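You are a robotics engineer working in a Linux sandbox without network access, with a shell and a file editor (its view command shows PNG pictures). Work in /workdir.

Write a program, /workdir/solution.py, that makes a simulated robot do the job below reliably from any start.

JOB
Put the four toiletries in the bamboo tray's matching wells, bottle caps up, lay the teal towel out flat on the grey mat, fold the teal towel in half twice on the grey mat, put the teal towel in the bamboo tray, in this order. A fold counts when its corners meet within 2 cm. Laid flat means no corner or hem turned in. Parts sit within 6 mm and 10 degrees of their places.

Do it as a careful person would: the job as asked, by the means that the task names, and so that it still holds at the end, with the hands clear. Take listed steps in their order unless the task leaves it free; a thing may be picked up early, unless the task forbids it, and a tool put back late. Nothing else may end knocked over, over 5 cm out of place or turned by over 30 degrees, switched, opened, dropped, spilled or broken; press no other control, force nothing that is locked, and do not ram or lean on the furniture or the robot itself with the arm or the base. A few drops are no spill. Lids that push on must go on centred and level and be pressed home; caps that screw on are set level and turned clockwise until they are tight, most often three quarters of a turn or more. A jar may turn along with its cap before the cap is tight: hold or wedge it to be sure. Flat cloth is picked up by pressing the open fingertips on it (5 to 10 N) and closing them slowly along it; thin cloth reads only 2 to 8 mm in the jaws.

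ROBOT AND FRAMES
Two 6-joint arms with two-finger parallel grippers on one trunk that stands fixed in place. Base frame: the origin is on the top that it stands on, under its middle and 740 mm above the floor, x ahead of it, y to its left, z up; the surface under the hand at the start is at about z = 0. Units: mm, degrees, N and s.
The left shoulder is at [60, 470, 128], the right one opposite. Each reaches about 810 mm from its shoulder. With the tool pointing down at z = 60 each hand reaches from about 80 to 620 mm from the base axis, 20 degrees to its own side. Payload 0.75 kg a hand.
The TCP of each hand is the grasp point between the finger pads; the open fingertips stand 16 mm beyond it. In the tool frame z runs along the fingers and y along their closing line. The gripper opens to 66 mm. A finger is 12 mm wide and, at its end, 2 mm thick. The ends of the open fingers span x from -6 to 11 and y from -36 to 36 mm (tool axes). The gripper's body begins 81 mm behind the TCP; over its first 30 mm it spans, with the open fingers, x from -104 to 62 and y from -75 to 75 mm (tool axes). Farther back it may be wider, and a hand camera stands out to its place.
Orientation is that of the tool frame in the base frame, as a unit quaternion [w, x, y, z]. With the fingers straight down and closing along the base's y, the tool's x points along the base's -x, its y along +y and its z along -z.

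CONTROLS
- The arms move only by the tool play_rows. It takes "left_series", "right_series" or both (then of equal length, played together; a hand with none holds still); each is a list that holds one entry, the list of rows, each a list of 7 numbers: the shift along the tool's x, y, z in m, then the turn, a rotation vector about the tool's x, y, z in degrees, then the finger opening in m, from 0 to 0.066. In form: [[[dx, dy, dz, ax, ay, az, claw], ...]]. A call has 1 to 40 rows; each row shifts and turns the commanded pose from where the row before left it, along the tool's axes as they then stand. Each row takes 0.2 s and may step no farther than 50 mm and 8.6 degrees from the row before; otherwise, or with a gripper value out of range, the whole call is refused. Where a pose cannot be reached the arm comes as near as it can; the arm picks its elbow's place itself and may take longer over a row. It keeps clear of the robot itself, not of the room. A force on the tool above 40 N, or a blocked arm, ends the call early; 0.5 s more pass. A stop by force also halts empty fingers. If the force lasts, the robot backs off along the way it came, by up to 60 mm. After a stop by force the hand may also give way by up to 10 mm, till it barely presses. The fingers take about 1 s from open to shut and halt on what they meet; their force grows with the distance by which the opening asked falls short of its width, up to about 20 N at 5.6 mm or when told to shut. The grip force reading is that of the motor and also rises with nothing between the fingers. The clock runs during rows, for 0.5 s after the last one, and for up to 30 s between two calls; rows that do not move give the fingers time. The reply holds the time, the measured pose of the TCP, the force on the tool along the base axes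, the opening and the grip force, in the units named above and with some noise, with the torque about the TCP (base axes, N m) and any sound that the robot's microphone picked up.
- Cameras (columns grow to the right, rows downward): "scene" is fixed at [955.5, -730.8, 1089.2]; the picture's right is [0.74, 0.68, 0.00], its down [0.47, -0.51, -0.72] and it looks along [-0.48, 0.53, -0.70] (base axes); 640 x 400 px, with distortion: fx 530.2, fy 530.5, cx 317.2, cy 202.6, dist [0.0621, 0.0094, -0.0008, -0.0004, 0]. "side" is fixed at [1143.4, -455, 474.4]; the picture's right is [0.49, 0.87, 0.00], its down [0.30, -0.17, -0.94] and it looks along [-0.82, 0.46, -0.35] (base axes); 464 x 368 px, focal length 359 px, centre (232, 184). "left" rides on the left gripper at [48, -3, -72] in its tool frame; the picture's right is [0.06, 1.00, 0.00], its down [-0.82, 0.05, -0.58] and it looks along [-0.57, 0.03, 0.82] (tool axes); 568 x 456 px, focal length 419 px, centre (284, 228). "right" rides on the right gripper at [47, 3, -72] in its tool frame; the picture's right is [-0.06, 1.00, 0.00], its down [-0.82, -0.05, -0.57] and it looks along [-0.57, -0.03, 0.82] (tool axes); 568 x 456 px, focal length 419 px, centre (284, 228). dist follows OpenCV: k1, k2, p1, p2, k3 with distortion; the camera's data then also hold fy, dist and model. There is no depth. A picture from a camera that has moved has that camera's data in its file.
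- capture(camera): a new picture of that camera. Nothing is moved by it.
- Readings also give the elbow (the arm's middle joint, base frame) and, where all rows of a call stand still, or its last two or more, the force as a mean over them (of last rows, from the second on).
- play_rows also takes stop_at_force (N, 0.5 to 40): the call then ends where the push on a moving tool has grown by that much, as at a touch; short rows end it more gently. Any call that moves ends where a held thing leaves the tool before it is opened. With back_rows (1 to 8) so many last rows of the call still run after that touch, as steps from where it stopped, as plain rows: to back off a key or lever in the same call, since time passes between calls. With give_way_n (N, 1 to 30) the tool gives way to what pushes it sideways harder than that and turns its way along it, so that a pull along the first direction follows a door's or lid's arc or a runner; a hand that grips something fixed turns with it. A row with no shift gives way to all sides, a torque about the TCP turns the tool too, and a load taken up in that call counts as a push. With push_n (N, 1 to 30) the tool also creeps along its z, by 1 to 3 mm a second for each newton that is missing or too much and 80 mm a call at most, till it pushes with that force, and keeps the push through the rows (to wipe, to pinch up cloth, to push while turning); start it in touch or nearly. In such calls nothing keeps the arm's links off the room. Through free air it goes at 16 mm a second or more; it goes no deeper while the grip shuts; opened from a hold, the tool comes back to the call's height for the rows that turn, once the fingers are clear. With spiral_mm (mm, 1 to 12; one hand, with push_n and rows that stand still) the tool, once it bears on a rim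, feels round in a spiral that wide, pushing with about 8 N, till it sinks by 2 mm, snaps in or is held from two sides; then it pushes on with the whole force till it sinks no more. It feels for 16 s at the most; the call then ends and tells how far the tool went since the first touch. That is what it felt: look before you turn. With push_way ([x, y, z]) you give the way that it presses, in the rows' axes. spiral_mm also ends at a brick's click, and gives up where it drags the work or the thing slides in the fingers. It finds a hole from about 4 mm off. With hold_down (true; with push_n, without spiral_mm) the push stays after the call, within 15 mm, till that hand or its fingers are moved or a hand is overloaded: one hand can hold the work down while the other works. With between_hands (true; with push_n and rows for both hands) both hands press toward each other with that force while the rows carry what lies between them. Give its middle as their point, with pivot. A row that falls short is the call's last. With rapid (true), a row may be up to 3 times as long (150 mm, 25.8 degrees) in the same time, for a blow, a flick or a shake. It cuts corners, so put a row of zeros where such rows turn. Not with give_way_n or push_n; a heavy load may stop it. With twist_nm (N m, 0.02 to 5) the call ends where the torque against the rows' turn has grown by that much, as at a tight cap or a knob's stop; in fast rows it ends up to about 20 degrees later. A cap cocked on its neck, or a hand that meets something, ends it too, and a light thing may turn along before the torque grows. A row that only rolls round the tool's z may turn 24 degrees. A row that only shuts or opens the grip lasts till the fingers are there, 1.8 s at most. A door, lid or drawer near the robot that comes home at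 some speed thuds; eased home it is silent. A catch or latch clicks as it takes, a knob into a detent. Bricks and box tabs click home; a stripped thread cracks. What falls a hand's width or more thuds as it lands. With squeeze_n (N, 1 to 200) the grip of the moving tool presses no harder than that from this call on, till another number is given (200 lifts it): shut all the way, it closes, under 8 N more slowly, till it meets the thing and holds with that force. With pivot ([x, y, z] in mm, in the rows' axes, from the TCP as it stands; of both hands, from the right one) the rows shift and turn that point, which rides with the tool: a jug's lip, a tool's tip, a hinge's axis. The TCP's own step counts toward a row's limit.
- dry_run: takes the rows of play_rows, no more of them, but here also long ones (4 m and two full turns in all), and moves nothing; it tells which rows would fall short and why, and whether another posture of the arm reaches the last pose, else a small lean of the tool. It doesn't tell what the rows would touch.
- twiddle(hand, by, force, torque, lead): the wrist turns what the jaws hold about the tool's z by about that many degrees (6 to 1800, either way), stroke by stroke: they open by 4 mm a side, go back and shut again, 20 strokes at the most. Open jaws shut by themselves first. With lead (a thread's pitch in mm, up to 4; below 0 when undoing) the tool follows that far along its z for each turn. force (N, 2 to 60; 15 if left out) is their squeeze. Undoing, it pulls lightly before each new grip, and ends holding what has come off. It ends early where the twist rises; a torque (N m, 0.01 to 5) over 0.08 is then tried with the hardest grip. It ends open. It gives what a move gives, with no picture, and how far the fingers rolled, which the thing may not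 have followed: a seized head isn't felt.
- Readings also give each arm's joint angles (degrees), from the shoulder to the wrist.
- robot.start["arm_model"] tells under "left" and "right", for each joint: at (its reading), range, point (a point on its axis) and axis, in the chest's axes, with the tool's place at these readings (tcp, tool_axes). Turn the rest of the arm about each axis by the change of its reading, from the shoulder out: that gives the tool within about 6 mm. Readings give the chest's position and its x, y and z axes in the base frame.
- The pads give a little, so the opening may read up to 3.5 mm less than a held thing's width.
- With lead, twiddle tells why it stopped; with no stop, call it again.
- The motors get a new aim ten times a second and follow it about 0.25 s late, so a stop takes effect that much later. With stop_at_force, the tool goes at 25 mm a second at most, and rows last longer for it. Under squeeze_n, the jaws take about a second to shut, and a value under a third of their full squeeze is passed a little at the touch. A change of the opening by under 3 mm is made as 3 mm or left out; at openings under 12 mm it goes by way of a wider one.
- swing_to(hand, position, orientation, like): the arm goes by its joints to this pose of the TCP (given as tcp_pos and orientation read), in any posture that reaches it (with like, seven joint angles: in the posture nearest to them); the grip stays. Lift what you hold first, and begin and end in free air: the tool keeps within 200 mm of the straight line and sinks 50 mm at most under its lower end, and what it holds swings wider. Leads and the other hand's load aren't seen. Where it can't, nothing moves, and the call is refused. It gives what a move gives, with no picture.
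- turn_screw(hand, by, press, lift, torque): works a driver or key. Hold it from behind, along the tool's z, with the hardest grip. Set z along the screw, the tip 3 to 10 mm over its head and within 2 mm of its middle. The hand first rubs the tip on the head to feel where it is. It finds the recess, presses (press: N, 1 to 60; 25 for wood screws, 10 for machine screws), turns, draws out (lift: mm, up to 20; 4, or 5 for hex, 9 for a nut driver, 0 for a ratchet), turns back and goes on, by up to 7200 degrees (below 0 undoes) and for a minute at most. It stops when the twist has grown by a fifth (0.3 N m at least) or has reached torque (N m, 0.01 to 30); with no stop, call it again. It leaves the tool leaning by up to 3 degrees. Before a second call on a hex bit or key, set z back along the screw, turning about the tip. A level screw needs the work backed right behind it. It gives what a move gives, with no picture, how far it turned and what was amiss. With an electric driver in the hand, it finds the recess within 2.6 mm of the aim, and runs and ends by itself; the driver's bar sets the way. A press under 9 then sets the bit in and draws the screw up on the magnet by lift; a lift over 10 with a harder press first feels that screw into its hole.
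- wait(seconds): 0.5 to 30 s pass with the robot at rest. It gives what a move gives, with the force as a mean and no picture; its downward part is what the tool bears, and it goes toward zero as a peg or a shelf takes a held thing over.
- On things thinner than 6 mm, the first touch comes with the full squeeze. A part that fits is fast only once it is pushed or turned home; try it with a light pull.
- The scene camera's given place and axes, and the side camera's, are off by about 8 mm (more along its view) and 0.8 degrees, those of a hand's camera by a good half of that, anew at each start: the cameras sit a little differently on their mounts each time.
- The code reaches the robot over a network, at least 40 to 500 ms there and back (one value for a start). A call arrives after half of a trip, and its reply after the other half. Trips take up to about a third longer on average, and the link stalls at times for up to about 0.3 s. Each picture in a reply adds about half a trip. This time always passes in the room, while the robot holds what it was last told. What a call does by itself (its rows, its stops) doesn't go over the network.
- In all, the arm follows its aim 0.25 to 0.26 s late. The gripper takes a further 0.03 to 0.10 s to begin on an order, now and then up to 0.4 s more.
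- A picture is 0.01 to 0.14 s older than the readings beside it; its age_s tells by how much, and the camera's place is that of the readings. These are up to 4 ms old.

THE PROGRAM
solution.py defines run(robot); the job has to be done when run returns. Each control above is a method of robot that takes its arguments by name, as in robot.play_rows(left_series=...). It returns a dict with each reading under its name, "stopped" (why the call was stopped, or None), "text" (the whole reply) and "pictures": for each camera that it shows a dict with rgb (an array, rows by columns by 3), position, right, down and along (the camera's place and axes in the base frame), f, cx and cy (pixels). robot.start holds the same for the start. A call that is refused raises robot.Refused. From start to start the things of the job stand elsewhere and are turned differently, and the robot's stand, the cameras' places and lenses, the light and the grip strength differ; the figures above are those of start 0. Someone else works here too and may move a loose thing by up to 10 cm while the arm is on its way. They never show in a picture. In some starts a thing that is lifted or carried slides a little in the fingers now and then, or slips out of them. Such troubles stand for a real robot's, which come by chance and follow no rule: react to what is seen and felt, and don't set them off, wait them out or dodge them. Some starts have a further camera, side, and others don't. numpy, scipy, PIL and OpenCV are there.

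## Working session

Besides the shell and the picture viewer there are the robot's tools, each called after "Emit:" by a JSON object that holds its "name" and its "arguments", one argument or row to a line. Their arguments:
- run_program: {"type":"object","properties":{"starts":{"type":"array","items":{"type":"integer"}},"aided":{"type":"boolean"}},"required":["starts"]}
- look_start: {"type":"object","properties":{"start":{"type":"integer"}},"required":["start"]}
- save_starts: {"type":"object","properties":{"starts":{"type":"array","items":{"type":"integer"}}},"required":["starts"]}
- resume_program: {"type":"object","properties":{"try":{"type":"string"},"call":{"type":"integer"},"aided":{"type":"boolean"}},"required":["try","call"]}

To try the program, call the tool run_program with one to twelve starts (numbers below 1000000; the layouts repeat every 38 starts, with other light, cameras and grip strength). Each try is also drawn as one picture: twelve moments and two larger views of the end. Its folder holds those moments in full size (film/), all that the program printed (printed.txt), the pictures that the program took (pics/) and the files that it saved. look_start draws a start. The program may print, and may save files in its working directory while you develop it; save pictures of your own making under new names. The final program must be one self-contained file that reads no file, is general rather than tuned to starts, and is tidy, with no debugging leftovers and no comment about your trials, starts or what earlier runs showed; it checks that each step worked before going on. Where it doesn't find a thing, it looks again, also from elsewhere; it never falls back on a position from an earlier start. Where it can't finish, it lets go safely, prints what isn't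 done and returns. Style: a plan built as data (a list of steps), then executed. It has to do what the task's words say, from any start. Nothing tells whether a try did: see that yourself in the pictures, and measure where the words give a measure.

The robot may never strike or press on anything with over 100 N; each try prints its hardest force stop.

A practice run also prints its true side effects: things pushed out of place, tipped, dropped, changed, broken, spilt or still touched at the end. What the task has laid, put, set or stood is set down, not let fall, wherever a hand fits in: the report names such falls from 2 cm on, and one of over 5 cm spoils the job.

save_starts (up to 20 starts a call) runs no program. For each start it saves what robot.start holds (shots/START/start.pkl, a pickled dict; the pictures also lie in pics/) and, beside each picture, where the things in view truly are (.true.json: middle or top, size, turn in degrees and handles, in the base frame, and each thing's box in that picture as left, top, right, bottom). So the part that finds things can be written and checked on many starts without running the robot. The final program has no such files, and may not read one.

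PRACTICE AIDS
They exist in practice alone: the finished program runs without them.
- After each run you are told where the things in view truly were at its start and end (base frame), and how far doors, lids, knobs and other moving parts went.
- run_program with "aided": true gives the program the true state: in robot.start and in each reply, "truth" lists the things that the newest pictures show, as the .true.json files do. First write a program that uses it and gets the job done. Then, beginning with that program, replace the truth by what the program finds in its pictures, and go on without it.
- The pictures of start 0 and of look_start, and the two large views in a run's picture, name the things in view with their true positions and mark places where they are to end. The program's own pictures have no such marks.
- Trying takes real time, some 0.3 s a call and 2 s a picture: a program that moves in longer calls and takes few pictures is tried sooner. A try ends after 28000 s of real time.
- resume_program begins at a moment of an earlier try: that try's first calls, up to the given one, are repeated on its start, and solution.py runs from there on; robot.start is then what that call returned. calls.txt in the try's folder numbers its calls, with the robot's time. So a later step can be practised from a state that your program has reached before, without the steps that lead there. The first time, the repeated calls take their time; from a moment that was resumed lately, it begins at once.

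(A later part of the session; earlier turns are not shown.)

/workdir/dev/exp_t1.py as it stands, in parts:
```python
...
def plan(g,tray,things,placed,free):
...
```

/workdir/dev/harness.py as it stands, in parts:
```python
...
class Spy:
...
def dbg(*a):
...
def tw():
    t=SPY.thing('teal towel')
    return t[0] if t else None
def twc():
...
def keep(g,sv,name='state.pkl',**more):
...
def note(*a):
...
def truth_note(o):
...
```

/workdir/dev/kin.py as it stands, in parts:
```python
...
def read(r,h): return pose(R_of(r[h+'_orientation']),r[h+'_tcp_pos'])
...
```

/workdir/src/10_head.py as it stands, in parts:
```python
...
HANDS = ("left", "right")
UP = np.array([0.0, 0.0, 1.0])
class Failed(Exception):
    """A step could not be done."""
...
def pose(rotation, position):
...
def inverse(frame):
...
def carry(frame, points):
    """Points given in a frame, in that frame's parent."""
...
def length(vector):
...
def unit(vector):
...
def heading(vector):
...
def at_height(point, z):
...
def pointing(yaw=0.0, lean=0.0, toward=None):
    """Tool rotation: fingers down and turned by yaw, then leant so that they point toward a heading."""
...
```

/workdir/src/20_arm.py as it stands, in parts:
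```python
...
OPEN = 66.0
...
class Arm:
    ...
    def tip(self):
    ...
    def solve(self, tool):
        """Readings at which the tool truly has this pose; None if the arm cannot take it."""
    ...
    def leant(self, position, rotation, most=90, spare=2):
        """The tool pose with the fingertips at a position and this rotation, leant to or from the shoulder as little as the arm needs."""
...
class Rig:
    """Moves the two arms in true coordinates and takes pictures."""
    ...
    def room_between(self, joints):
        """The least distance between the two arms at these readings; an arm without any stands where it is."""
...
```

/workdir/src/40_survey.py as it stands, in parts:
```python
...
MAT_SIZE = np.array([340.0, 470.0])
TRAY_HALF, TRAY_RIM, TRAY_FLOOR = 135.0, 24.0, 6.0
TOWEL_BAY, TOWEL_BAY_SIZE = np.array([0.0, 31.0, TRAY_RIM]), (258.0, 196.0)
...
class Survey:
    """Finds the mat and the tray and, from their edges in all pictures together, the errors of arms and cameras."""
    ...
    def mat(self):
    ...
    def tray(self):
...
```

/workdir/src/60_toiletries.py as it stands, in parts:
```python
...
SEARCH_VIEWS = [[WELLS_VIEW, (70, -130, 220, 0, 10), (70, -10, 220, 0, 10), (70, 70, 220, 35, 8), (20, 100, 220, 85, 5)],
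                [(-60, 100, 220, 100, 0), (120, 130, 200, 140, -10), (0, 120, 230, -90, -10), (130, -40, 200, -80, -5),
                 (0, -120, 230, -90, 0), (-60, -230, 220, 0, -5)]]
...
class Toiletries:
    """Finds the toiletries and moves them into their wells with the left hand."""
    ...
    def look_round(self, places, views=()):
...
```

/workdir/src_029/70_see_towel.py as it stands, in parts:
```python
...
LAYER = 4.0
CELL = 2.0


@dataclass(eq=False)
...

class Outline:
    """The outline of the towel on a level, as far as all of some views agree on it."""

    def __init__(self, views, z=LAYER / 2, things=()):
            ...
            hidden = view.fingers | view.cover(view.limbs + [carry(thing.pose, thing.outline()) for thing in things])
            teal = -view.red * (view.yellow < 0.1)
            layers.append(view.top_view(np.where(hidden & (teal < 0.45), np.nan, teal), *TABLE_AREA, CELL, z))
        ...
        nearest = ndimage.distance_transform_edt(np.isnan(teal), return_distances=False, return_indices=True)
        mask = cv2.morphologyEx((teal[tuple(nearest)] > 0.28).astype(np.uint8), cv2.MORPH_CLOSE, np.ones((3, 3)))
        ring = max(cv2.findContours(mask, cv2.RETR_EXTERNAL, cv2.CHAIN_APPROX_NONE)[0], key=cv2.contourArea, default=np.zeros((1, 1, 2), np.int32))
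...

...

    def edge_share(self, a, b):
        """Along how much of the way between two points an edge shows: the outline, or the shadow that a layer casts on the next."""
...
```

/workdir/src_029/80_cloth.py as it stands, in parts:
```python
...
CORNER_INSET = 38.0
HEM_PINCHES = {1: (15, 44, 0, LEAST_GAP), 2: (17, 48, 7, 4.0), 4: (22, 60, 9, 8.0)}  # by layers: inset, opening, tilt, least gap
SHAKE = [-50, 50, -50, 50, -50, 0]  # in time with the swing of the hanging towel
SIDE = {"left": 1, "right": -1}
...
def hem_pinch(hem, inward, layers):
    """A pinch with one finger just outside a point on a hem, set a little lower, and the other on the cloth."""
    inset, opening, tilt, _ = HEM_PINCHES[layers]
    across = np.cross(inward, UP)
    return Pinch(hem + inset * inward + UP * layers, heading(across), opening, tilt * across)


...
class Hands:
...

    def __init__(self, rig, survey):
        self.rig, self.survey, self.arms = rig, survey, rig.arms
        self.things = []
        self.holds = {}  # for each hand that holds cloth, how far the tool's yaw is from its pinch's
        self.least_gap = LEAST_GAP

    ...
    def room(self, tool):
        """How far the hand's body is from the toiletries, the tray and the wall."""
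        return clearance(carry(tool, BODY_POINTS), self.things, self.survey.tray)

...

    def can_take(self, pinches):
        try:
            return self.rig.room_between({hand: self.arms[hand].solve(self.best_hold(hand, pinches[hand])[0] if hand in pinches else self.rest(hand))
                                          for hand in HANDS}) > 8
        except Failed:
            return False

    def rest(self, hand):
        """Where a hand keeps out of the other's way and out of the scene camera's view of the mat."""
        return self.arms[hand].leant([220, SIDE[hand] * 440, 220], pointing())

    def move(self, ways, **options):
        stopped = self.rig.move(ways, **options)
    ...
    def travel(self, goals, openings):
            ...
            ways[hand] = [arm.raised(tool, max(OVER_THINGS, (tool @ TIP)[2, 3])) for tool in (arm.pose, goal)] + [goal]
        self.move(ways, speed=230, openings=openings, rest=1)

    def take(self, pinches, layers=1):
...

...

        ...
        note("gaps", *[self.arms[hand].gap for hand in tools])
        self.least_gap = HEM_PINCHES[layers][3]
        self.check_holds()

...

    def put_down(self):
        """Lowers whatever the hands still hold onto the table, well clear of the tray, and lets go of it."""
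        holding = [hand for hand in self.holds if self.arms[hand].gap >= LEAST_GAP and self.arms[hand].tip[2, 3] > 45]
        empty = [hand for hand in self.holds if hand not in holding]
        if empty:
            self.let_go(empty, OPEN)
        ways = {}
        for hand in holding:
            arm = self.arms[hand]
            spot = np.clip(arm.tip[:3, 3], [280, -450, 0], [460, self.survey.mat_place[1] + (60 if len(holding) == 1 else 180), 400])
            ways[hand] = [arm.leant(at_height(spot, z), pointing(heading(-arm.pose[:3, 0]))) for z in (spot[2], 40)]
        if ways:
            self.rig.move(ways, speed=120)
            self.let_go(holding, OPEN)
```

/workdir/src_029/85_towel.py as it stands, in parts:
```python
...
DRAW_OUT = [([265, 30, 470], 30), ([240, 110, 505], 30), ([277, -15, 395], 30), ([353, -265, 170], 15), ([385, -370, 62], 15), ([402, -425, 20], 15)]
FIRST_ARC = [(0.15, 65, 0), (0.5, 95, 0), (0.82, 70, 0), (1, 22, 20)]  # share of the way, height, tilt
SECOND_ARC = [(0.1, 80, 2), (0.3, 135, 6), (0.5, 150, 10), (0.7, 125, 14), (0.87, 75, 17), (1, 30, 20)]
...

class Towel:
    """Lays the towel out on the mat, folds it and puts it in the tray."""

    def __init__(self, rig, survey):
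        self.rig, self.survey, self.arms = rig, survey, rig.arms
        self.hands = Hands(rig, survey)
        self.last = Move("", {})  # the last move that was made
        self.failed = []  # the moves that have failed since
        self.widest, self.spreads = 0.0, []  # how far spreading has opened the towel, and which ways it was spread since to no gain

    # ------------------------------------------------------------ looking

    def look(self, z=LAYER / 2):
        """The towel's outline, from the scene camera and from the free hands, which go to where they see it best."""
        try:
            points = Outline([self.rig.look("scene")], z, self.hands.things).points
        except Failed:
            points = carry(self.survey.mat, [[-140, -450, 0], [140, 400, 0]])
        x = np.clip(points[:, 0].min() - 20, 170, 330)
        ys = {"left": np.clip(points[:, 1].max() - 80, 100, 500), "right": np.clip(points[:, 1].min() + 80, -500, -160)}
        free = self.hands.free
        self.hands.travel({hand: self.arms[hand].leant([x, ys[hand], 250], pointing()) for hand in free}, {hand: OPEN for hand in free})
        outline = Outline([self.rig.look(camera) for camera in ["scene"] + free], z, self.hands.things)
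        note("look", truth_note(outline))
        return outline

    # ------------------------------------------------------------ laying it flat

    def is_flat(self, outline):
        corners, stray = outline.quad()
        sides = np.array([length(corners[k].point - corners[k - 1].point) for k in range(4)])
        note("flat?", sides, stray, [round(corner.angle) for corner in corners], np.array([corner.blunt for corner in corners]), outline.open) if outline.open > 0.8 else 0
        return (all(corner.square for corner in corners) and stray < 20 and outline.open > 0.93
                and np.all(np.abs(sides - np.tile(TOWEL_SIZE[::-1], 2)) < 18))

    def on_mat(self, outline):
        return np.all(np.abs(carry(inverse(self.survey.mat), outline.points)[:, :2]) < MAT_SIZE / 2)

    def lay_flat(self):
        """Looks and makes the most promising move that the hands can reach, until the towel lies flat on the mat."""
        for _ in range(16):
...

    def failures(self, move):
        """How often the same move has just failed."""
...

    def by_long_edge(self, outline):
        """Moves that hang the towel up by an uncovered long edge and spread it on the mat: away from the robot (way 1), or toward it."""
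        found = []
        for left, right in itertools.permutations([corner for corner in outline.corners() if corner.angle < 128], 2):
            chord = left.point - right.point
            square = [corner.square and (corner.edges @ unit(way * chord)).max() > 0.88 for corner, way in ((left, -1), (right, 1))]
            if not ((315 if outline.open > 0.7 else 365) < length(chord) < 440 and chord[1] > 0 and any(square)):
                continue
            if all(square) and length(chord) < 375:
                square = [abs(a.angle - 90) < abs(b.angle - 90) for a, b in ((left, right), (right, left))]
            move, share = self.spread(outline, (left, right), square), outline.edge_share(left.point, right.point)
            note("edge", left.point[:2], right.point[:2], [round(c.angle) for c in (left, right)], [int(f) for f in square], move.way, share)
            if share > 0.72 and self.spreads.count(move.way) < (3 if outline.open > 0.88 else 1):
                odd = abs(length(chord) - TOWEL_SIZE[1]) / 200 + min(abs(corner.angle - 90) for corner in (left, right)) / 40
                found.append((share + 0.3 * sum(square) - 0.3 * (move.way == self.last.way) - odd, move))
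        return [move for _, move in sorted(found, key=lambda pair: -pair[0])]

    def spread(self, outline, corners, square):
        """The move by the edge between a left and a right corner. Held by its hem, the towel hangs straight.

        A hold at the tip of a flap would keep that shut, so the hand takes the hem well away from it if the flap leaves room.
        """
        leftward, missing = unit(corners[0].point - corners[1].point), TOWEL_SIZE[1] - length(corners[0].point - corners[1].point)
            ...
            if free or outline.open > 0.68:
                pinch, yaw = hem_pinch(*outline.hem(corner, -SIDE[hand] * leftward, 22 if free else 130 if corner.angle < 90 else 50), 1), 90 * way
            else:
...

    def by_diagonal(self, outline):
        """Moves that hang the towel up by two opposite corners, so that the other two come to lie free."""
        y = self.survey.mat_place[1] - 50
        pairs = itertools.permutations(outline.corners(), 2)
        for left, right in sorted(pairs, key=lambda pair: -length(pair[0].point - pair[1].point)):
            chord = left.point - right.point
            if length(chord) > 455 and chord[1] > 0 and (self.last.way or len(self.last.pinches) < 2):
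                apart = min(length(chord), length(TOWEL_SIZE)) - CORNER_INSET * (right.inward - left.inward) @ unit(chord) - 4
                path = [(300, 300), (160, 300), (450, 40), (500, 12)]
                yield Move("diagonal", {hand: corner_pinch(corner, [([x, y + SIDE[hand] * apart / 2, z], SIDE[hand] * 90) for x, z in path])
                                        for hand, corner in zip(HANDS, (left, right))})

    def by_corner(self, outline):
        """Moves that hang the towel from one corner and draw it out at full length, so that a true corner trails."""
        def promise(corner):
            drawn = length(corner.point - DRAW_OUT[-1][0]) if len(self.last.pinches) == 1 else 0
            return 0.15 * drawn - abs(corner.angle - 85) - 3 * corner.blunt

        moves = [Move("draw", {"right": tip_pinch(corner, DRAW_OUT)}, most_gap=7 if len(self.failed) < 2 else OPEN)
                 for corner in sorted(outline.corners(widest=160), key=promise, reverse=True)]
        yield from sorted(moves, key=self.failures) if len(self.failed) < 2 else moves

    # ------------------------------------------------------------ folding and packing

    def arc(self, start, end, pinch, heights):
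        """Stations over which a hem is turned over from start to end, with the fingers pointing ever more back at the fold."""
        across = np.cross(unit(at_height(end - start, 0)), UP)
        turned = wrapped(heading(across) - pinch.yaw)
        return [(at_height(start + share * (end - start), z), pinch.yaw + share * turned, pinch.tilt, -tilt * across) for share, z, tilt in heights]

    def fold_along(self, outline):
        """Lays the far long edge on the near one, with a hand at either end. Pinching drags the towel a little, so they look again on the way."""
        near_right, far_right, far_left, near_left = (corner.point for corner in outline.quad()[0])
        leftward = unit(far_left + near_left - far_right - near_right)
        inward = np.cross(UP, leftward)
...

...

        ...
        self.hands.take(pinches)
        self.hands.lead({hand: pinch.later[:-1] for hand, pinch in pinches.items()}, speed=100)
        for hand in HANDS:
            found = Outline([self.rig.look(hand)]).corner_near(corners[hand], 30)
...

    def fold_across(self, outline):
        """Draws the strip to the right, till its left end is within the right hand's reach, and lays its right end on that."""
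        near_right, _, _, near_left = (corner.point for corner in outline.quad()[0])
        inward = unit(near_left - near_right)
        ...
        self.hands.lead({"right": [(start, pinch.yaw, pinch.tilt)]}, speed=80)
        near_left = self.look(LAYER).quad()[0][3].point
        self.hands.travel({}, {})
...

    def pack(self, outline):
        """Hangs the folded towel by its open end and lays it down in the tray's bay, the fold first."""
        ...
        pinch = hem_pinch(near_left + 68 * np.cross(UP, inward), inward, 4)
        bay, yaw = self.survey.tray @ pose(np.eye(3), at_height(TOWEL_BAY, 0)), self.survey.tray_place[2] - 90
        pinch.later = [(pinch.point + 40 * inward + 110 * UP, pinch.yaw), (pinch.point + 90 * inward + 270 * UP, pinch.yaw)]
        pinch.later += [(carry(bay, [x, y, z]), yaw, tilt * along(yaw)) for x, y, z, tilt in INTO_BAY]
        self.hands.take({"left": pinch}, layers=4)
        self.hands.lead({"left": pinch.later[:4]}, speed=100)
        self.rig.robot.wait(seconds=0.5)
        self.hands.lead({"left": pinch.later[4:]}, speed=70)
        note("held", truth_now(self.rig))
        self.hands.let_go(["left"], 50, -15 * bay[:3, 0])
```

```bash
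cd /workdir && python3 - <<'E'
p='src/80_cloth.py'; s=open(p).read()
s=s.replace('''HEM_PINCHES = {1: (15, 44, 0, LEAST_GAP), 2: (17, 48, 7, 4.0), 4: (22, 60, 9, 8.0)}  # by layers: inset, opening, tilt, least gap
''','''# For one, two and four layers: the pinch's inset from the hem, its height, opening and tilt, and the least gap of a hold.
HEM_PINCHES = {1: (15, 1, 44, 0, LEAST_GAP), 2: (17, 2, 48, 7, 4.0), 4: (18, 7, 54, 17, 7.5)}
''')
s=s.replace('''    inset, opening, tilt, _ = HEM_PINCHES[layers]''','''    inset, height, opening, tilt, _ = HEM_PINCHES[layers]''').replace("hem + inset * inward + UP * layers","hem + inset * inward + UP * height").replace("HEM_PINCHES[layers][3]","HEM_PINCHES[layers][-1]")
s=s.replace('''    def __init__(self, rig, survey):
        self.rig, self.survey, self.arms = rig, survey, rig.arms
        self.things = []
''','''    def __init__(self, rig, survey, toiletries):
        self.rig, self.survey, self.toiletries, self.arms = rig, survey, toiletries, rig.arms
''').replace("self.things, self.survey.tray)","self.toiletries.things, self.survey.tray)")
old=s[s.index("    def can_take(self"):s.index("    def rest(self")]
s=s.replace(old,'''    def can_take(self, pinches):
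        """Whether the hands reach some pinches and their later stations without meeting."""
        try:
            ways = {hand: itertools.repeat(self.rest(hand)) for hand in HANDS}
            for hand, pinch in pinches.items():
                tool, offset = self.best_hold(hand, pinch)
                ways[hand] = [tool] + [self.tool_at(hand, station, offset) for station in pinch.later]
        except Failed:
            return False
        return all(self.rig.room_between({hand: self.arms[hand].solve(tool) for hand, tool in zip(HANDS, tools)}) > 12 for tools in zip(*ways.values()))

''')
old=s[s.index("    def put_down(self"):]
s=s.replace(old,'''    def put_down(self):
        """Lowers whatever the hands still hold onto the table, well clear of the tray, and lets go of it."""
        holding = [hand for hand in self.holds if self.arms[hand].gap >= LEAST_GAP and self.arms[hand].tip[2, 3] > 45]
        empty = [hand for hand in self.holds if hand not in holding]
        if empty:
            self.let_go(empty, OPEN)
        if holding:
            self.travel({}, {})
            ways = {}
            for hand in holding:
                arm = self.arms[hand]
                spot = np.clip(arm.tip[:3, 3], [280, -450, 0], [460, self.survey.mat_place[1] + (60 if len(holding) == 1 else 200), 400])
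                ways[hand] = [arm.leant(at_height(spot, z), pointing(heading(-arm.pose[:3, 0]))) for z in (spot[2], 30)]
            self.rig.move(ways, speed=120)
            self.let_go(holding, OPEN)

    def strip(self, hand):
        """Frees a finger on which the cloth has caught: over the mat, it rises until the cloth's weight pulls it off."""
        self.holds[hand] = 0
        self.travel({}, {})
        self.holds.pop(hand)
        spots = [self.survey.mat[:3, 3] + [-50 + swing, SIDE[hand] * 30, z] for swing, z in [(0, 250), (0, 400)] + [(swing, 400) for swing in SHAKE]]
        self.move({hand: [self.arms[hand].leant(spot, pointing()) for spot in spots]}, speed=200)
''')
s=s.replace('''        self.move(ways, speed=230, openings=openings, rest=1)''','''        if ways:
            self.move(ways, speed=230, openings=openings, rest=1)''')
open(p,'w').write(s)

p='src/70_see_towel.py'; s=open(p).read()
s=s.replace('''class Outline:
''','''def tealness(view):
    return -view.red * (view.yellow < 0.1)


class Outline:
''').replace("teal = -view.red * (view.yellow < 0.1)","teal = tealness(view)").replace("> 0.28).astype","> TEAL).astype").replace("CELL = 2.0\n","CELL = 2.0\nTEAL = 0.28\n")
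s=s.replace('''    def edge_share(self''','''    def is_oblong(self, depth, width, stray, skew):
        """Whether it has four square corners and straight sides, with lengths along x and along y within these ranges."""
        corners, strays = self.quad()
        sides = [length(corners[k].point - corners[k - 1].point) for k in range(4)]
        note("oblong?", np.array(sides), strays, [round(corner.angle) for corner in corners], np.array([corner.blunt for corner in corners]), self.open) if strays < 30 else 0
        return (strays < stray and all(abs(corner.angle - 91) < skew and corner.blunt < skew / 2 for corner in corners)
                and all(low < side < high for side, (low, high) in zip(sides, (width, depth, width, depth))))

    def lies_within(self, frame, size):
        return np.all(np.abs(carry(inverse(frame), self.points)[:, :2]) < np.divide(size, 2))

    def edge_share(self''')
open(p,'w').write(s)

p='src/85_towel.py'; s=open(p).read()
head=s[:s.index("class Towel:")]
head=head.replace("FIRST_ARC =","FETCH = [(-60, 0, 470), (-50, -20, 380), (40, 100, 20)]  # from the mat's middle\nFIRST_ARC =")
head=head.rstrip('\n')+"\nFOUR_LAYERS = 10.7  # the least gap that shows them all to be in the fingers\n\n\n"
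mid='''class Towel:
    """Lays the towel out on the mat, folds it and puts it in the tray."""

    def __init__(self, rig, survey, toiletries):
        self.rig, self.survey, self.toiletries, self.arms = rig, survey, toiletries, rig.arms
        self.hands = Hands(rig, survey, toiletries)
        self.views = []  # how the towel was seen since it was last touched
        self.last = Move("", {})  # the last move that was made to open it up
        self.failed = []  # the moves that have failed since
        self.widest, self.spreads = 0.0, []  # how far spreading has opened the towel, and which ways it was spread since to no gain
        self.thin_holds = 0

    # ------------------------------------------------------------ looking

    def look(self):
        """Views from the scene camera and from the free hands, which go to where they see the towel best."""
        try:
            points = Outline([self.rig.look("scene")], things=self.toiletries.things).points
        except Failed:
            points = carry(self.survey.mat, [[-140, -450, 0], [140, 400, 0]])
        x = np.clip(points[:, 0].min() - 20, 170, 330)
        ys = {"left": np.clip(points[:, 1].max() - 80, 100, 500), "right": np.clip(points[:, 1].min() + 80, -500, -160)}
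        free = self.hands.free
        self.hands.travel({hand: self.arms[hand].leant([x, ys[hand], 250], pointing()) for hand in free}, {hand: OPEN for hand in free})
        scene = self.rig.look("scene")
        for hand in free:
            below = scene.project(self.arms[hand].tip[:3, 3] + box_points([-30, -40, -70], [30, 40, -20], 10))
            note("caught?", hand, np.mean((scene.at(tealness(scene), below) > TEAL) & scene.inside(below))) if np.any(scene.at(tealness(scene), below) > TEAL) else 0
            if np.mean((scene.at(tealness(scene), below) > TEAL) & scene.inside(below)) > 0.15 and not self.hands.holds:
                self.hands.strip(hand)
                raise Failed("the towel has caught on a finger")
        views = [scene] + [self.rig.look(hand) for hand in free]
        note("look", truth_note(Outline(views, things=self.toiletries.things)))
        return views

    def outline(self, z=LAYER / 2):
        self.views = self.views or self.look()
        return Outline(self.views, z, self.toiletries.things)

    def outline_to_act_on(self, z=LAYER / 2):
        outline, self.views = self.outline(z), []
        return outline

    @property
    def bay(self):
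        return self.survey.tray @ pose(np.eye(3), at_height(TOWEL_BAY, 0))

    def is_flat(self):
        outline = self.outline()
        return outline.open > 0.93 and outline.is_oblong((265, 301), (400, 436), 20, 16) and outline.lies_within(self.survey.mat, MAT_SIZE)

    def is_folded_once(self):
        return self.outline(LAYER).is_oblong((122, 150), (400, 434), 16, 20)

    def is_folded_twice(self):
        outline = self.outline(2 * LAYER)
        return outline.is_oblong((126, 162), (182, 220), 16, 24) and outline.lies_within(self.survey.mat, MAT_SIZE)

    def is_packed(self):
        outline = self.outline(TRAY_FLOOR + 2 * LAYER)
        return outline.lies_within(self.bay, np.add(TOWEL_BAY_SIZE, 10)) and outline.is_oblong((178, 224), (124, 164), 18, 26)

    # ------------------------------------------------------------ laying it flat

    def open_up(self):
        """Makes the most promising move that the hands can reach toward laying the towel flat on the mat."""
        outline = self.outline_to_act_on()
        if outline.open > self.widest + (0.03 if outline.open > 0.85 else 0.08):
            self.widest, self.spreads = outline.open, []
        moves = [move for _, move in sorted([*self.by_long_edge(outline), *self.by_diagonal(outline)], key=lambda pair: -pair[0])]
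        moves += self.by_corner(outline)
        move = next((move for most in (2, 4) for move in moves if self.failures(move) < most and self.hands.can_take(move.pinches)), None)
        if move is None:
            raise Failed("the towel is out of reach")
        note("MOVE", move.name)
        self.failed.append(move)
        self.hands.hang_and_lay(move)
        self.last, self.failed = move, []
        self.widest, self.spreads = (self.widest, self.spreads + [move.way]) if move.way else (0, [])

'''
rest=s[s.index("    def failures(self"):]
old=rest[rest.index("    def by_long_edge"):rest.index("    def spread(self")]
rest=rest.replace(old,'''    def by_long_edge(self, outline):
        """Moves, with their promise, that hang the towel up by an uncovered long edge and spread it on the mat."""
        after_diagonal = len(self.last.pinches) == 2 and not self.last.way
        for left, right in itertools.permutations([corner for corner in outline.corners() if corner.angle < 128], 2):
            chord = left.point - right.point
            square = [corner.square and (corner.edges @ unit(way * chord)).max() > 0.88 for corner, way in ((left, -1), (right, 1))]
            if not ((315 if outline.open > 0.7 else 365) < length(chord) < 440 and chord[1] > 0 and any(square)):
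                continue
            if all(square) and length(chord) < 375:
                square = [abs(a.angle - 90) < abs(b.angle - 90) for a, b in ((left, right), (right, left))]
            move, share = self.spread(outline, (left, right), square), outline.edge_share(left.point, right.point)
            note("edge", left.point[:2], right.point[:2], [round(c.angle) for c in (left, right)], [int(f) for f in square], move.way, share)
            if share > (0.5 if after_diagonal else 0.7) and self.spreads.count(move.way) < (3 if outline.open > 0.88 else 1):
                odd = abs(length(chord) - TOWEL_SIZE[1]) / 200 + min(abs(corner.angle - 90) for corner in (left, right)) / 40
                yield share + 0.3 * sum(square) - 0.3 * (move.way == self.last.way) - odd, move

''')
rest=rest.replace('''        """The move by the edge between a left and a right corner. Held by its hem, the towel hangs straight.

        A hold at the tip of a flap would keep that shut, so the hand takes the hem well away from it if the flap leaves room.
        """''','''        """The move by the edge between a left and a right corner, away from the robot (way 1) or toward it. Held by its hem, the towel hangs straight."""''')
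rest=rest.replace("22 if free else 130 if corner.angle < 90 else 50","22 if free else 50")
old=rest[rest.index("    def by_diagonal"):rest.index("    # ------------------------------------------------------------ folding and packing")]
rest=rest.replace(old,'''    def by_diagonal(self, outline):
        """Moves, with their promise, that hang the drawn-out towel up by two opposite corners, so that the other two come to lie free."""
        y = self.survey.mat_place[1] - 50
        for left, right in itertools.permutations(outline.corners(), 2):
            chord = left.point - right.point
            if length(chord) > 455 and chord[1] > 0 and len(self.last.pinches) < 2:
                apart = min(length(chord), length(TOWEL_SIZE)) - CORNER_INSET * (right.inward - left.inward) @ unit(chord) - 4
                path = [(300, 300), (160, 300), (450, 40), (500, 12)]
                pinches = {hand: corner_pinch(corner, [([x, y + SIDE[hand] * apart / 2, z], SIDE[hand] * 90) for x, z in path])
                           for hand, corner in zip(HANDS, (left, right))}
                yield length(chord) / 380 - 0.5 * (outline.open > 0.68), Move("diagonal", pinches)

    def by_corner(self, outline):
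        """Moves that hang the towel from one corner and draw it out at full length, so that a true corner trails, or that fetch it from the left."""
        def promise(corner):
            drawn = length(corner.point - DRAW_OUT[-1][0]) if len(self.last.pinches) == 1 else 0
            return 0.15 * drawn - abs(corner.angle - 85) - 3 * corner.blunt

        corners = sorted(outline.corners(widest=160), key=promise, reverse=True)
        choosy = len(self.failed) < 2
        moves = [Move("draw", {"right": tip_pinch(corner, DRAW_OUT)}, most_gap=7 if choosy else OPEN) for corner in corners]
        moves.sort(key=lambda move: choosy and self.failures(move))
        for corner in corners:
            pinch = tip_pinch(corner, [])
            pinch.later = [(spot, pinch.yaw) for spot in [at_height(pinch.point, 470), *self.survey.mat[:3, 3] + FETCH]]
            pinch.point[2] = TRAY_FLOOR
            moves.append(Move("fetch", {"left": pinch}))
        return moves

''')
rest=rest.replace('''    def fold_along(self, outline):
''','''    def fold_along(self):
''').replace('''        near_right, far_right, far_left, near_left = (corner.point for corner in outline.quad()[0])
        leftward''','''        near_right, far_right, far_left, near_left = (corner.point for corner in self.outline_to_act_on().quad()[0])
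        leftward''')
rest=rest.replace('''        self.hands.lead({hand: pinch.later[:-1] for hand, pinch in pinches.items()}, speed=100)
''','''        outward = {hand: -SIDE[hand] * 12 * inward for hand in HANDS}  # a lean that brings the near corner into the hand's view
        self.hands.lead({hand: pinch.later[:-2] + [(*pinch.later[-2], outward[hand])] for hand, pinch in pinches.items()}, speed=100)
''')
rest=rest.replace("def fold_across(self, outline):","def fold_across(self):").replace('''        near_right, _, _, near_left = (corner.point for corner in outline.quad()[0])''','''        near_right, _, _, near_left = (corner.point for corner in self.outline_to_act_on(LAYER).quad()[0])''')
rest=rest.replace("near_left = self.look(LAYER).quad()[0][3].point","near_left = self.outline_to_act_on(LAYER).corner_near(near_left - drawn)")
rest=rest.replace("def pack(self, outline):","def pack(self):").replace('''        near_right, far_right, far_left, near_left = (corner.point for corner in outline.quad()[0])
        inward = unit(near_right + far_right - near_left - far_left)''','''        self.toiletries.look_round(SEARCH_VIEWS[0])
        self.views = []
        near_right, far_right, far_left, near_left = (corner.point for corner in self.outline_to_act_on(2 * LAYER).quad()[0])
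        inward = unit(near_right + far_right - near_left - far_left)''')
rest=rest.replace('''        bay, yaw = self.survey.tray @ pose(np.eye(3), at_height(TOWEL_BAY, 0)), self.survey.tray_place[2] - 90
''','''        yaw = self.survey.tray_place[2] - 90
''').replace("carry(bay, [x, y, z])","carry(self.bay, [x, y, z])").replace("-15 * bay[:3, 0]","-15 * self.bay[:3, 0]")
rest=rest.replace('''        self.hands.take({"left": pinch}, layers=4)
''','''        self.hands.take({"left": pinch}, layers=4)
        if self.arms["left"].gap < FOUR_LAYERS and self.thin_holds < 2:
            self.thin_holds += 1
            raise Failed("the fingers do not hold all the layers")
''')
open(p,'w').write(head+mid+rest)

open('src/90_plan.py','w').write('''

# ---------------------------------------------------------------- the plan

@dataclass
class Step:
    """An action that is tried until its check holds, and how to let go if it fails. One that follows starts from the result of the step before."""
    name: str
    act: Callable
    is_done: Callable
    let_go: Callable
    tries: int
    follows: bool = False


def make_plan(rig):
    survey = Survey(rig)
    toiletries = Toiletries(rig, survey)
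    towel = Towel(rig, survey, toiletries)
    put_down = towel.hands.put_down
    return [Step("find the mat and the tray", survey.measure, survey.is_sound, put_down, 3),
            Step("put the toiletries in their wells", toiletries.move_one, toiletries.are_in, toiletries.release, 14),
            Step("lay the towel out flat on the mat", towel.open_up, towel.is_flat, put_down, 36),
            Step("fold the towel in half", towel.fold_along, towel.is_folded_once, put_down, 7, follows=True),
            Step("fold the towel in half again", towel.fold_across, towel.is_folded_twice, put_down, 7, follows=True),
            Step("put the towel in the tray", towel.pack, towel.is_packed, put_down, 7, follows=True),
            Step("leave the toiletries in their wells", toiletries.move_one, toiletries.are_still_in, toiletries.release, 4)]


def execute(plan):
    """Works through the steps, going back where a result has come undone; gives the steps that are not done."""
    index = 0
    while index < len(plan):
        step = plan[index]
        try:
            if step.is_done():
                print("done:", step.name)
                note("DONE", step.name, step_note(plan))
                index += 1
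                continue
            if step.follows and not plan[index - 1].is_done():
                print("to do again:", plan[index - 1].name)
                note("BACK", plan[index - 1].name)
                index -= 1
                continue
            if step.tries > 0:
                step.act()
        except Failed as failure:
            print(f"{step.name}: {failure}")
            note("FAILED", failure)
            try:
                step.let_go()
            except Failed as further:
                print(f"letting go: {further}")
                note("FAILED again", further)
        if step.tries == 0:
            break
        step.tries -= 1
    return plan[index:]


def run(robot):
    left = execute(make_plan(Rig(robot)))
    print("not done: " + "; ".join(step.name for step in left) if left else "the job is done")
''')
open('dev/exp_full.py','w').write('''
def step_note(plan):
    T=plan[2].act.__self__; n=sum(1 for _ in open('dbg.txt') if 'DONE' in _)
    keep(T.rig,T.survey,'cal.pkl' if n==0 else f'step{n}.pkl',things=[(t.kind.name,t.pose) for t in T.toiletries.things])
    C=twc() if SPY.truth else None
    if C is None: return ''
    d=np.linalg.norm(C[:,None,:2]-C[None,:,:2],axis=2)
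    return f"pairs {d[np.triu_indices(4,1)].round().astype(int).tolist()}"
def run(robot):
    robot=Spy(robot); g=Rig(robot); robot.rig=g
    try:
        left=execute(make_plan(g)); dbg('LEFT',[s.name for s in left])
    except Exception: dbg(_tb.format_exc())
''')
E
sed -i "s/    t=SPY.thing('teal towel')/    t=SPY.thing('teal towel') if SPY.truth else None/" dev/harness.py
python3 dev/build.py dev/exp_full.py && cat dev/fake.py | head -70
```

```text
"""A kinematic stand-in: executes rows exactly, so that programs can be dry-tested offline."""
import sys; sys.path.insert(0,'/workdir/dev')
from chk_moves import *
class Kin:
    def __init__(s,g): s.g=g; s.gap={h:66. for h in HANDS}; s.cloth=4.
    def reply(s):
        r={'stopped':None}
        for h,a in s.g.arms.items():
            T=a.links(a.next)[2]; q=Rotation.from_matrix(T[:3,:3]).as_quat()
            r.update({h+'_orientation':np.roll(q,1),h+'_tcp_pos':T[:3,3],h+'_finger_gap':max(s.cloth,a.opening),h+'_wrist_force':[0,0,12],h+'_joint angles':np.insert(np.degrees(a.next),2,0)})
        return r
    def play_rows(s,**k): return s.reply()
    def wait(s,**k): return s.reply()
def kinematic(g):
    k=Kin(g); g.robot=k
    for a in g.arms.values():
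        a.next=a.joints.copy()
        def commands(path,push=0.0,a=a): a.next=np.array(path[-1]); return list(path)
        a.commands=commands
    return k
def shape(T,corners):
    o=Outline.__new__(Outline); c=np.array([at_height(p,0) for p in corners]); o.points=np.concatenate([np.linspace(a,b,int(length(b-a)/2),endpoint=False) for a,b in zip(c,np.roll(c,-1,0))])
    o.seen=np.ones(len(o.points),bool); o.open=cv2.contourArea(o.points[:,:2].astype(np.float32))/280/410; o.middle=c.mean(0); o.shades=[]; return o
def rect(x0,x1,y0,y1): return [(x0,y0),(x1,y0),(x1,y1),(x0,y1)]
def seated(T):
    return [Thing(k,T.survey.tray@pose(np.eye(3),at_height(w,k.floor))) for k in KINDS for w in k.wells]
if __name__=='__main__':
  for run in ('runs/026_start28','runs/026_start49','runs/026_start2'):
    i,vs,o,t=looks(run)[0]; T=towel_for(run,vs); k=kinematic(T.rig); x,y=T.survey.mat_place[:2]; T.hands.things=seated(T); print(run,x,y)
    def go(f,*a):
        t0=time.time()
        try: f(*a); print('  ok',round(time.time()-t0,1))
        except Failed as e: print('  FAILED',e); T.hands.holds.clear()
        T.hands.travel({},{})
    go(T.hands.hang_and_lay,next(T.by_corner(o)))
    T.last_hold=np.zeros(3); go(T.hands.hang_and_lay,T.by_long_edge(shape(T,[(410,-465),(430,-46),(165,-24),(160,-150)]),False)[0])
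    T.last_spread=-1; go(T.hands.hang_and_lay,T.by_long_edge(shape(T,rect(200,480,min(y,-20)-205,min(y,-20)+205)),False)[0])
    go(T.fold_along,shape(T,rect(x-140,x+140,y-205,y+205)))
    k.cloth=9; T.look=lambda z: shape(T,rect(x-125,x+15,-365,45))
    go(T.fold_across,shape(T,rect(x-125,x+15,y-205,y+205)))
    k.cloth=16; go(T.pack,shape(T,rect(x-125,x+15,-150,45)))
```

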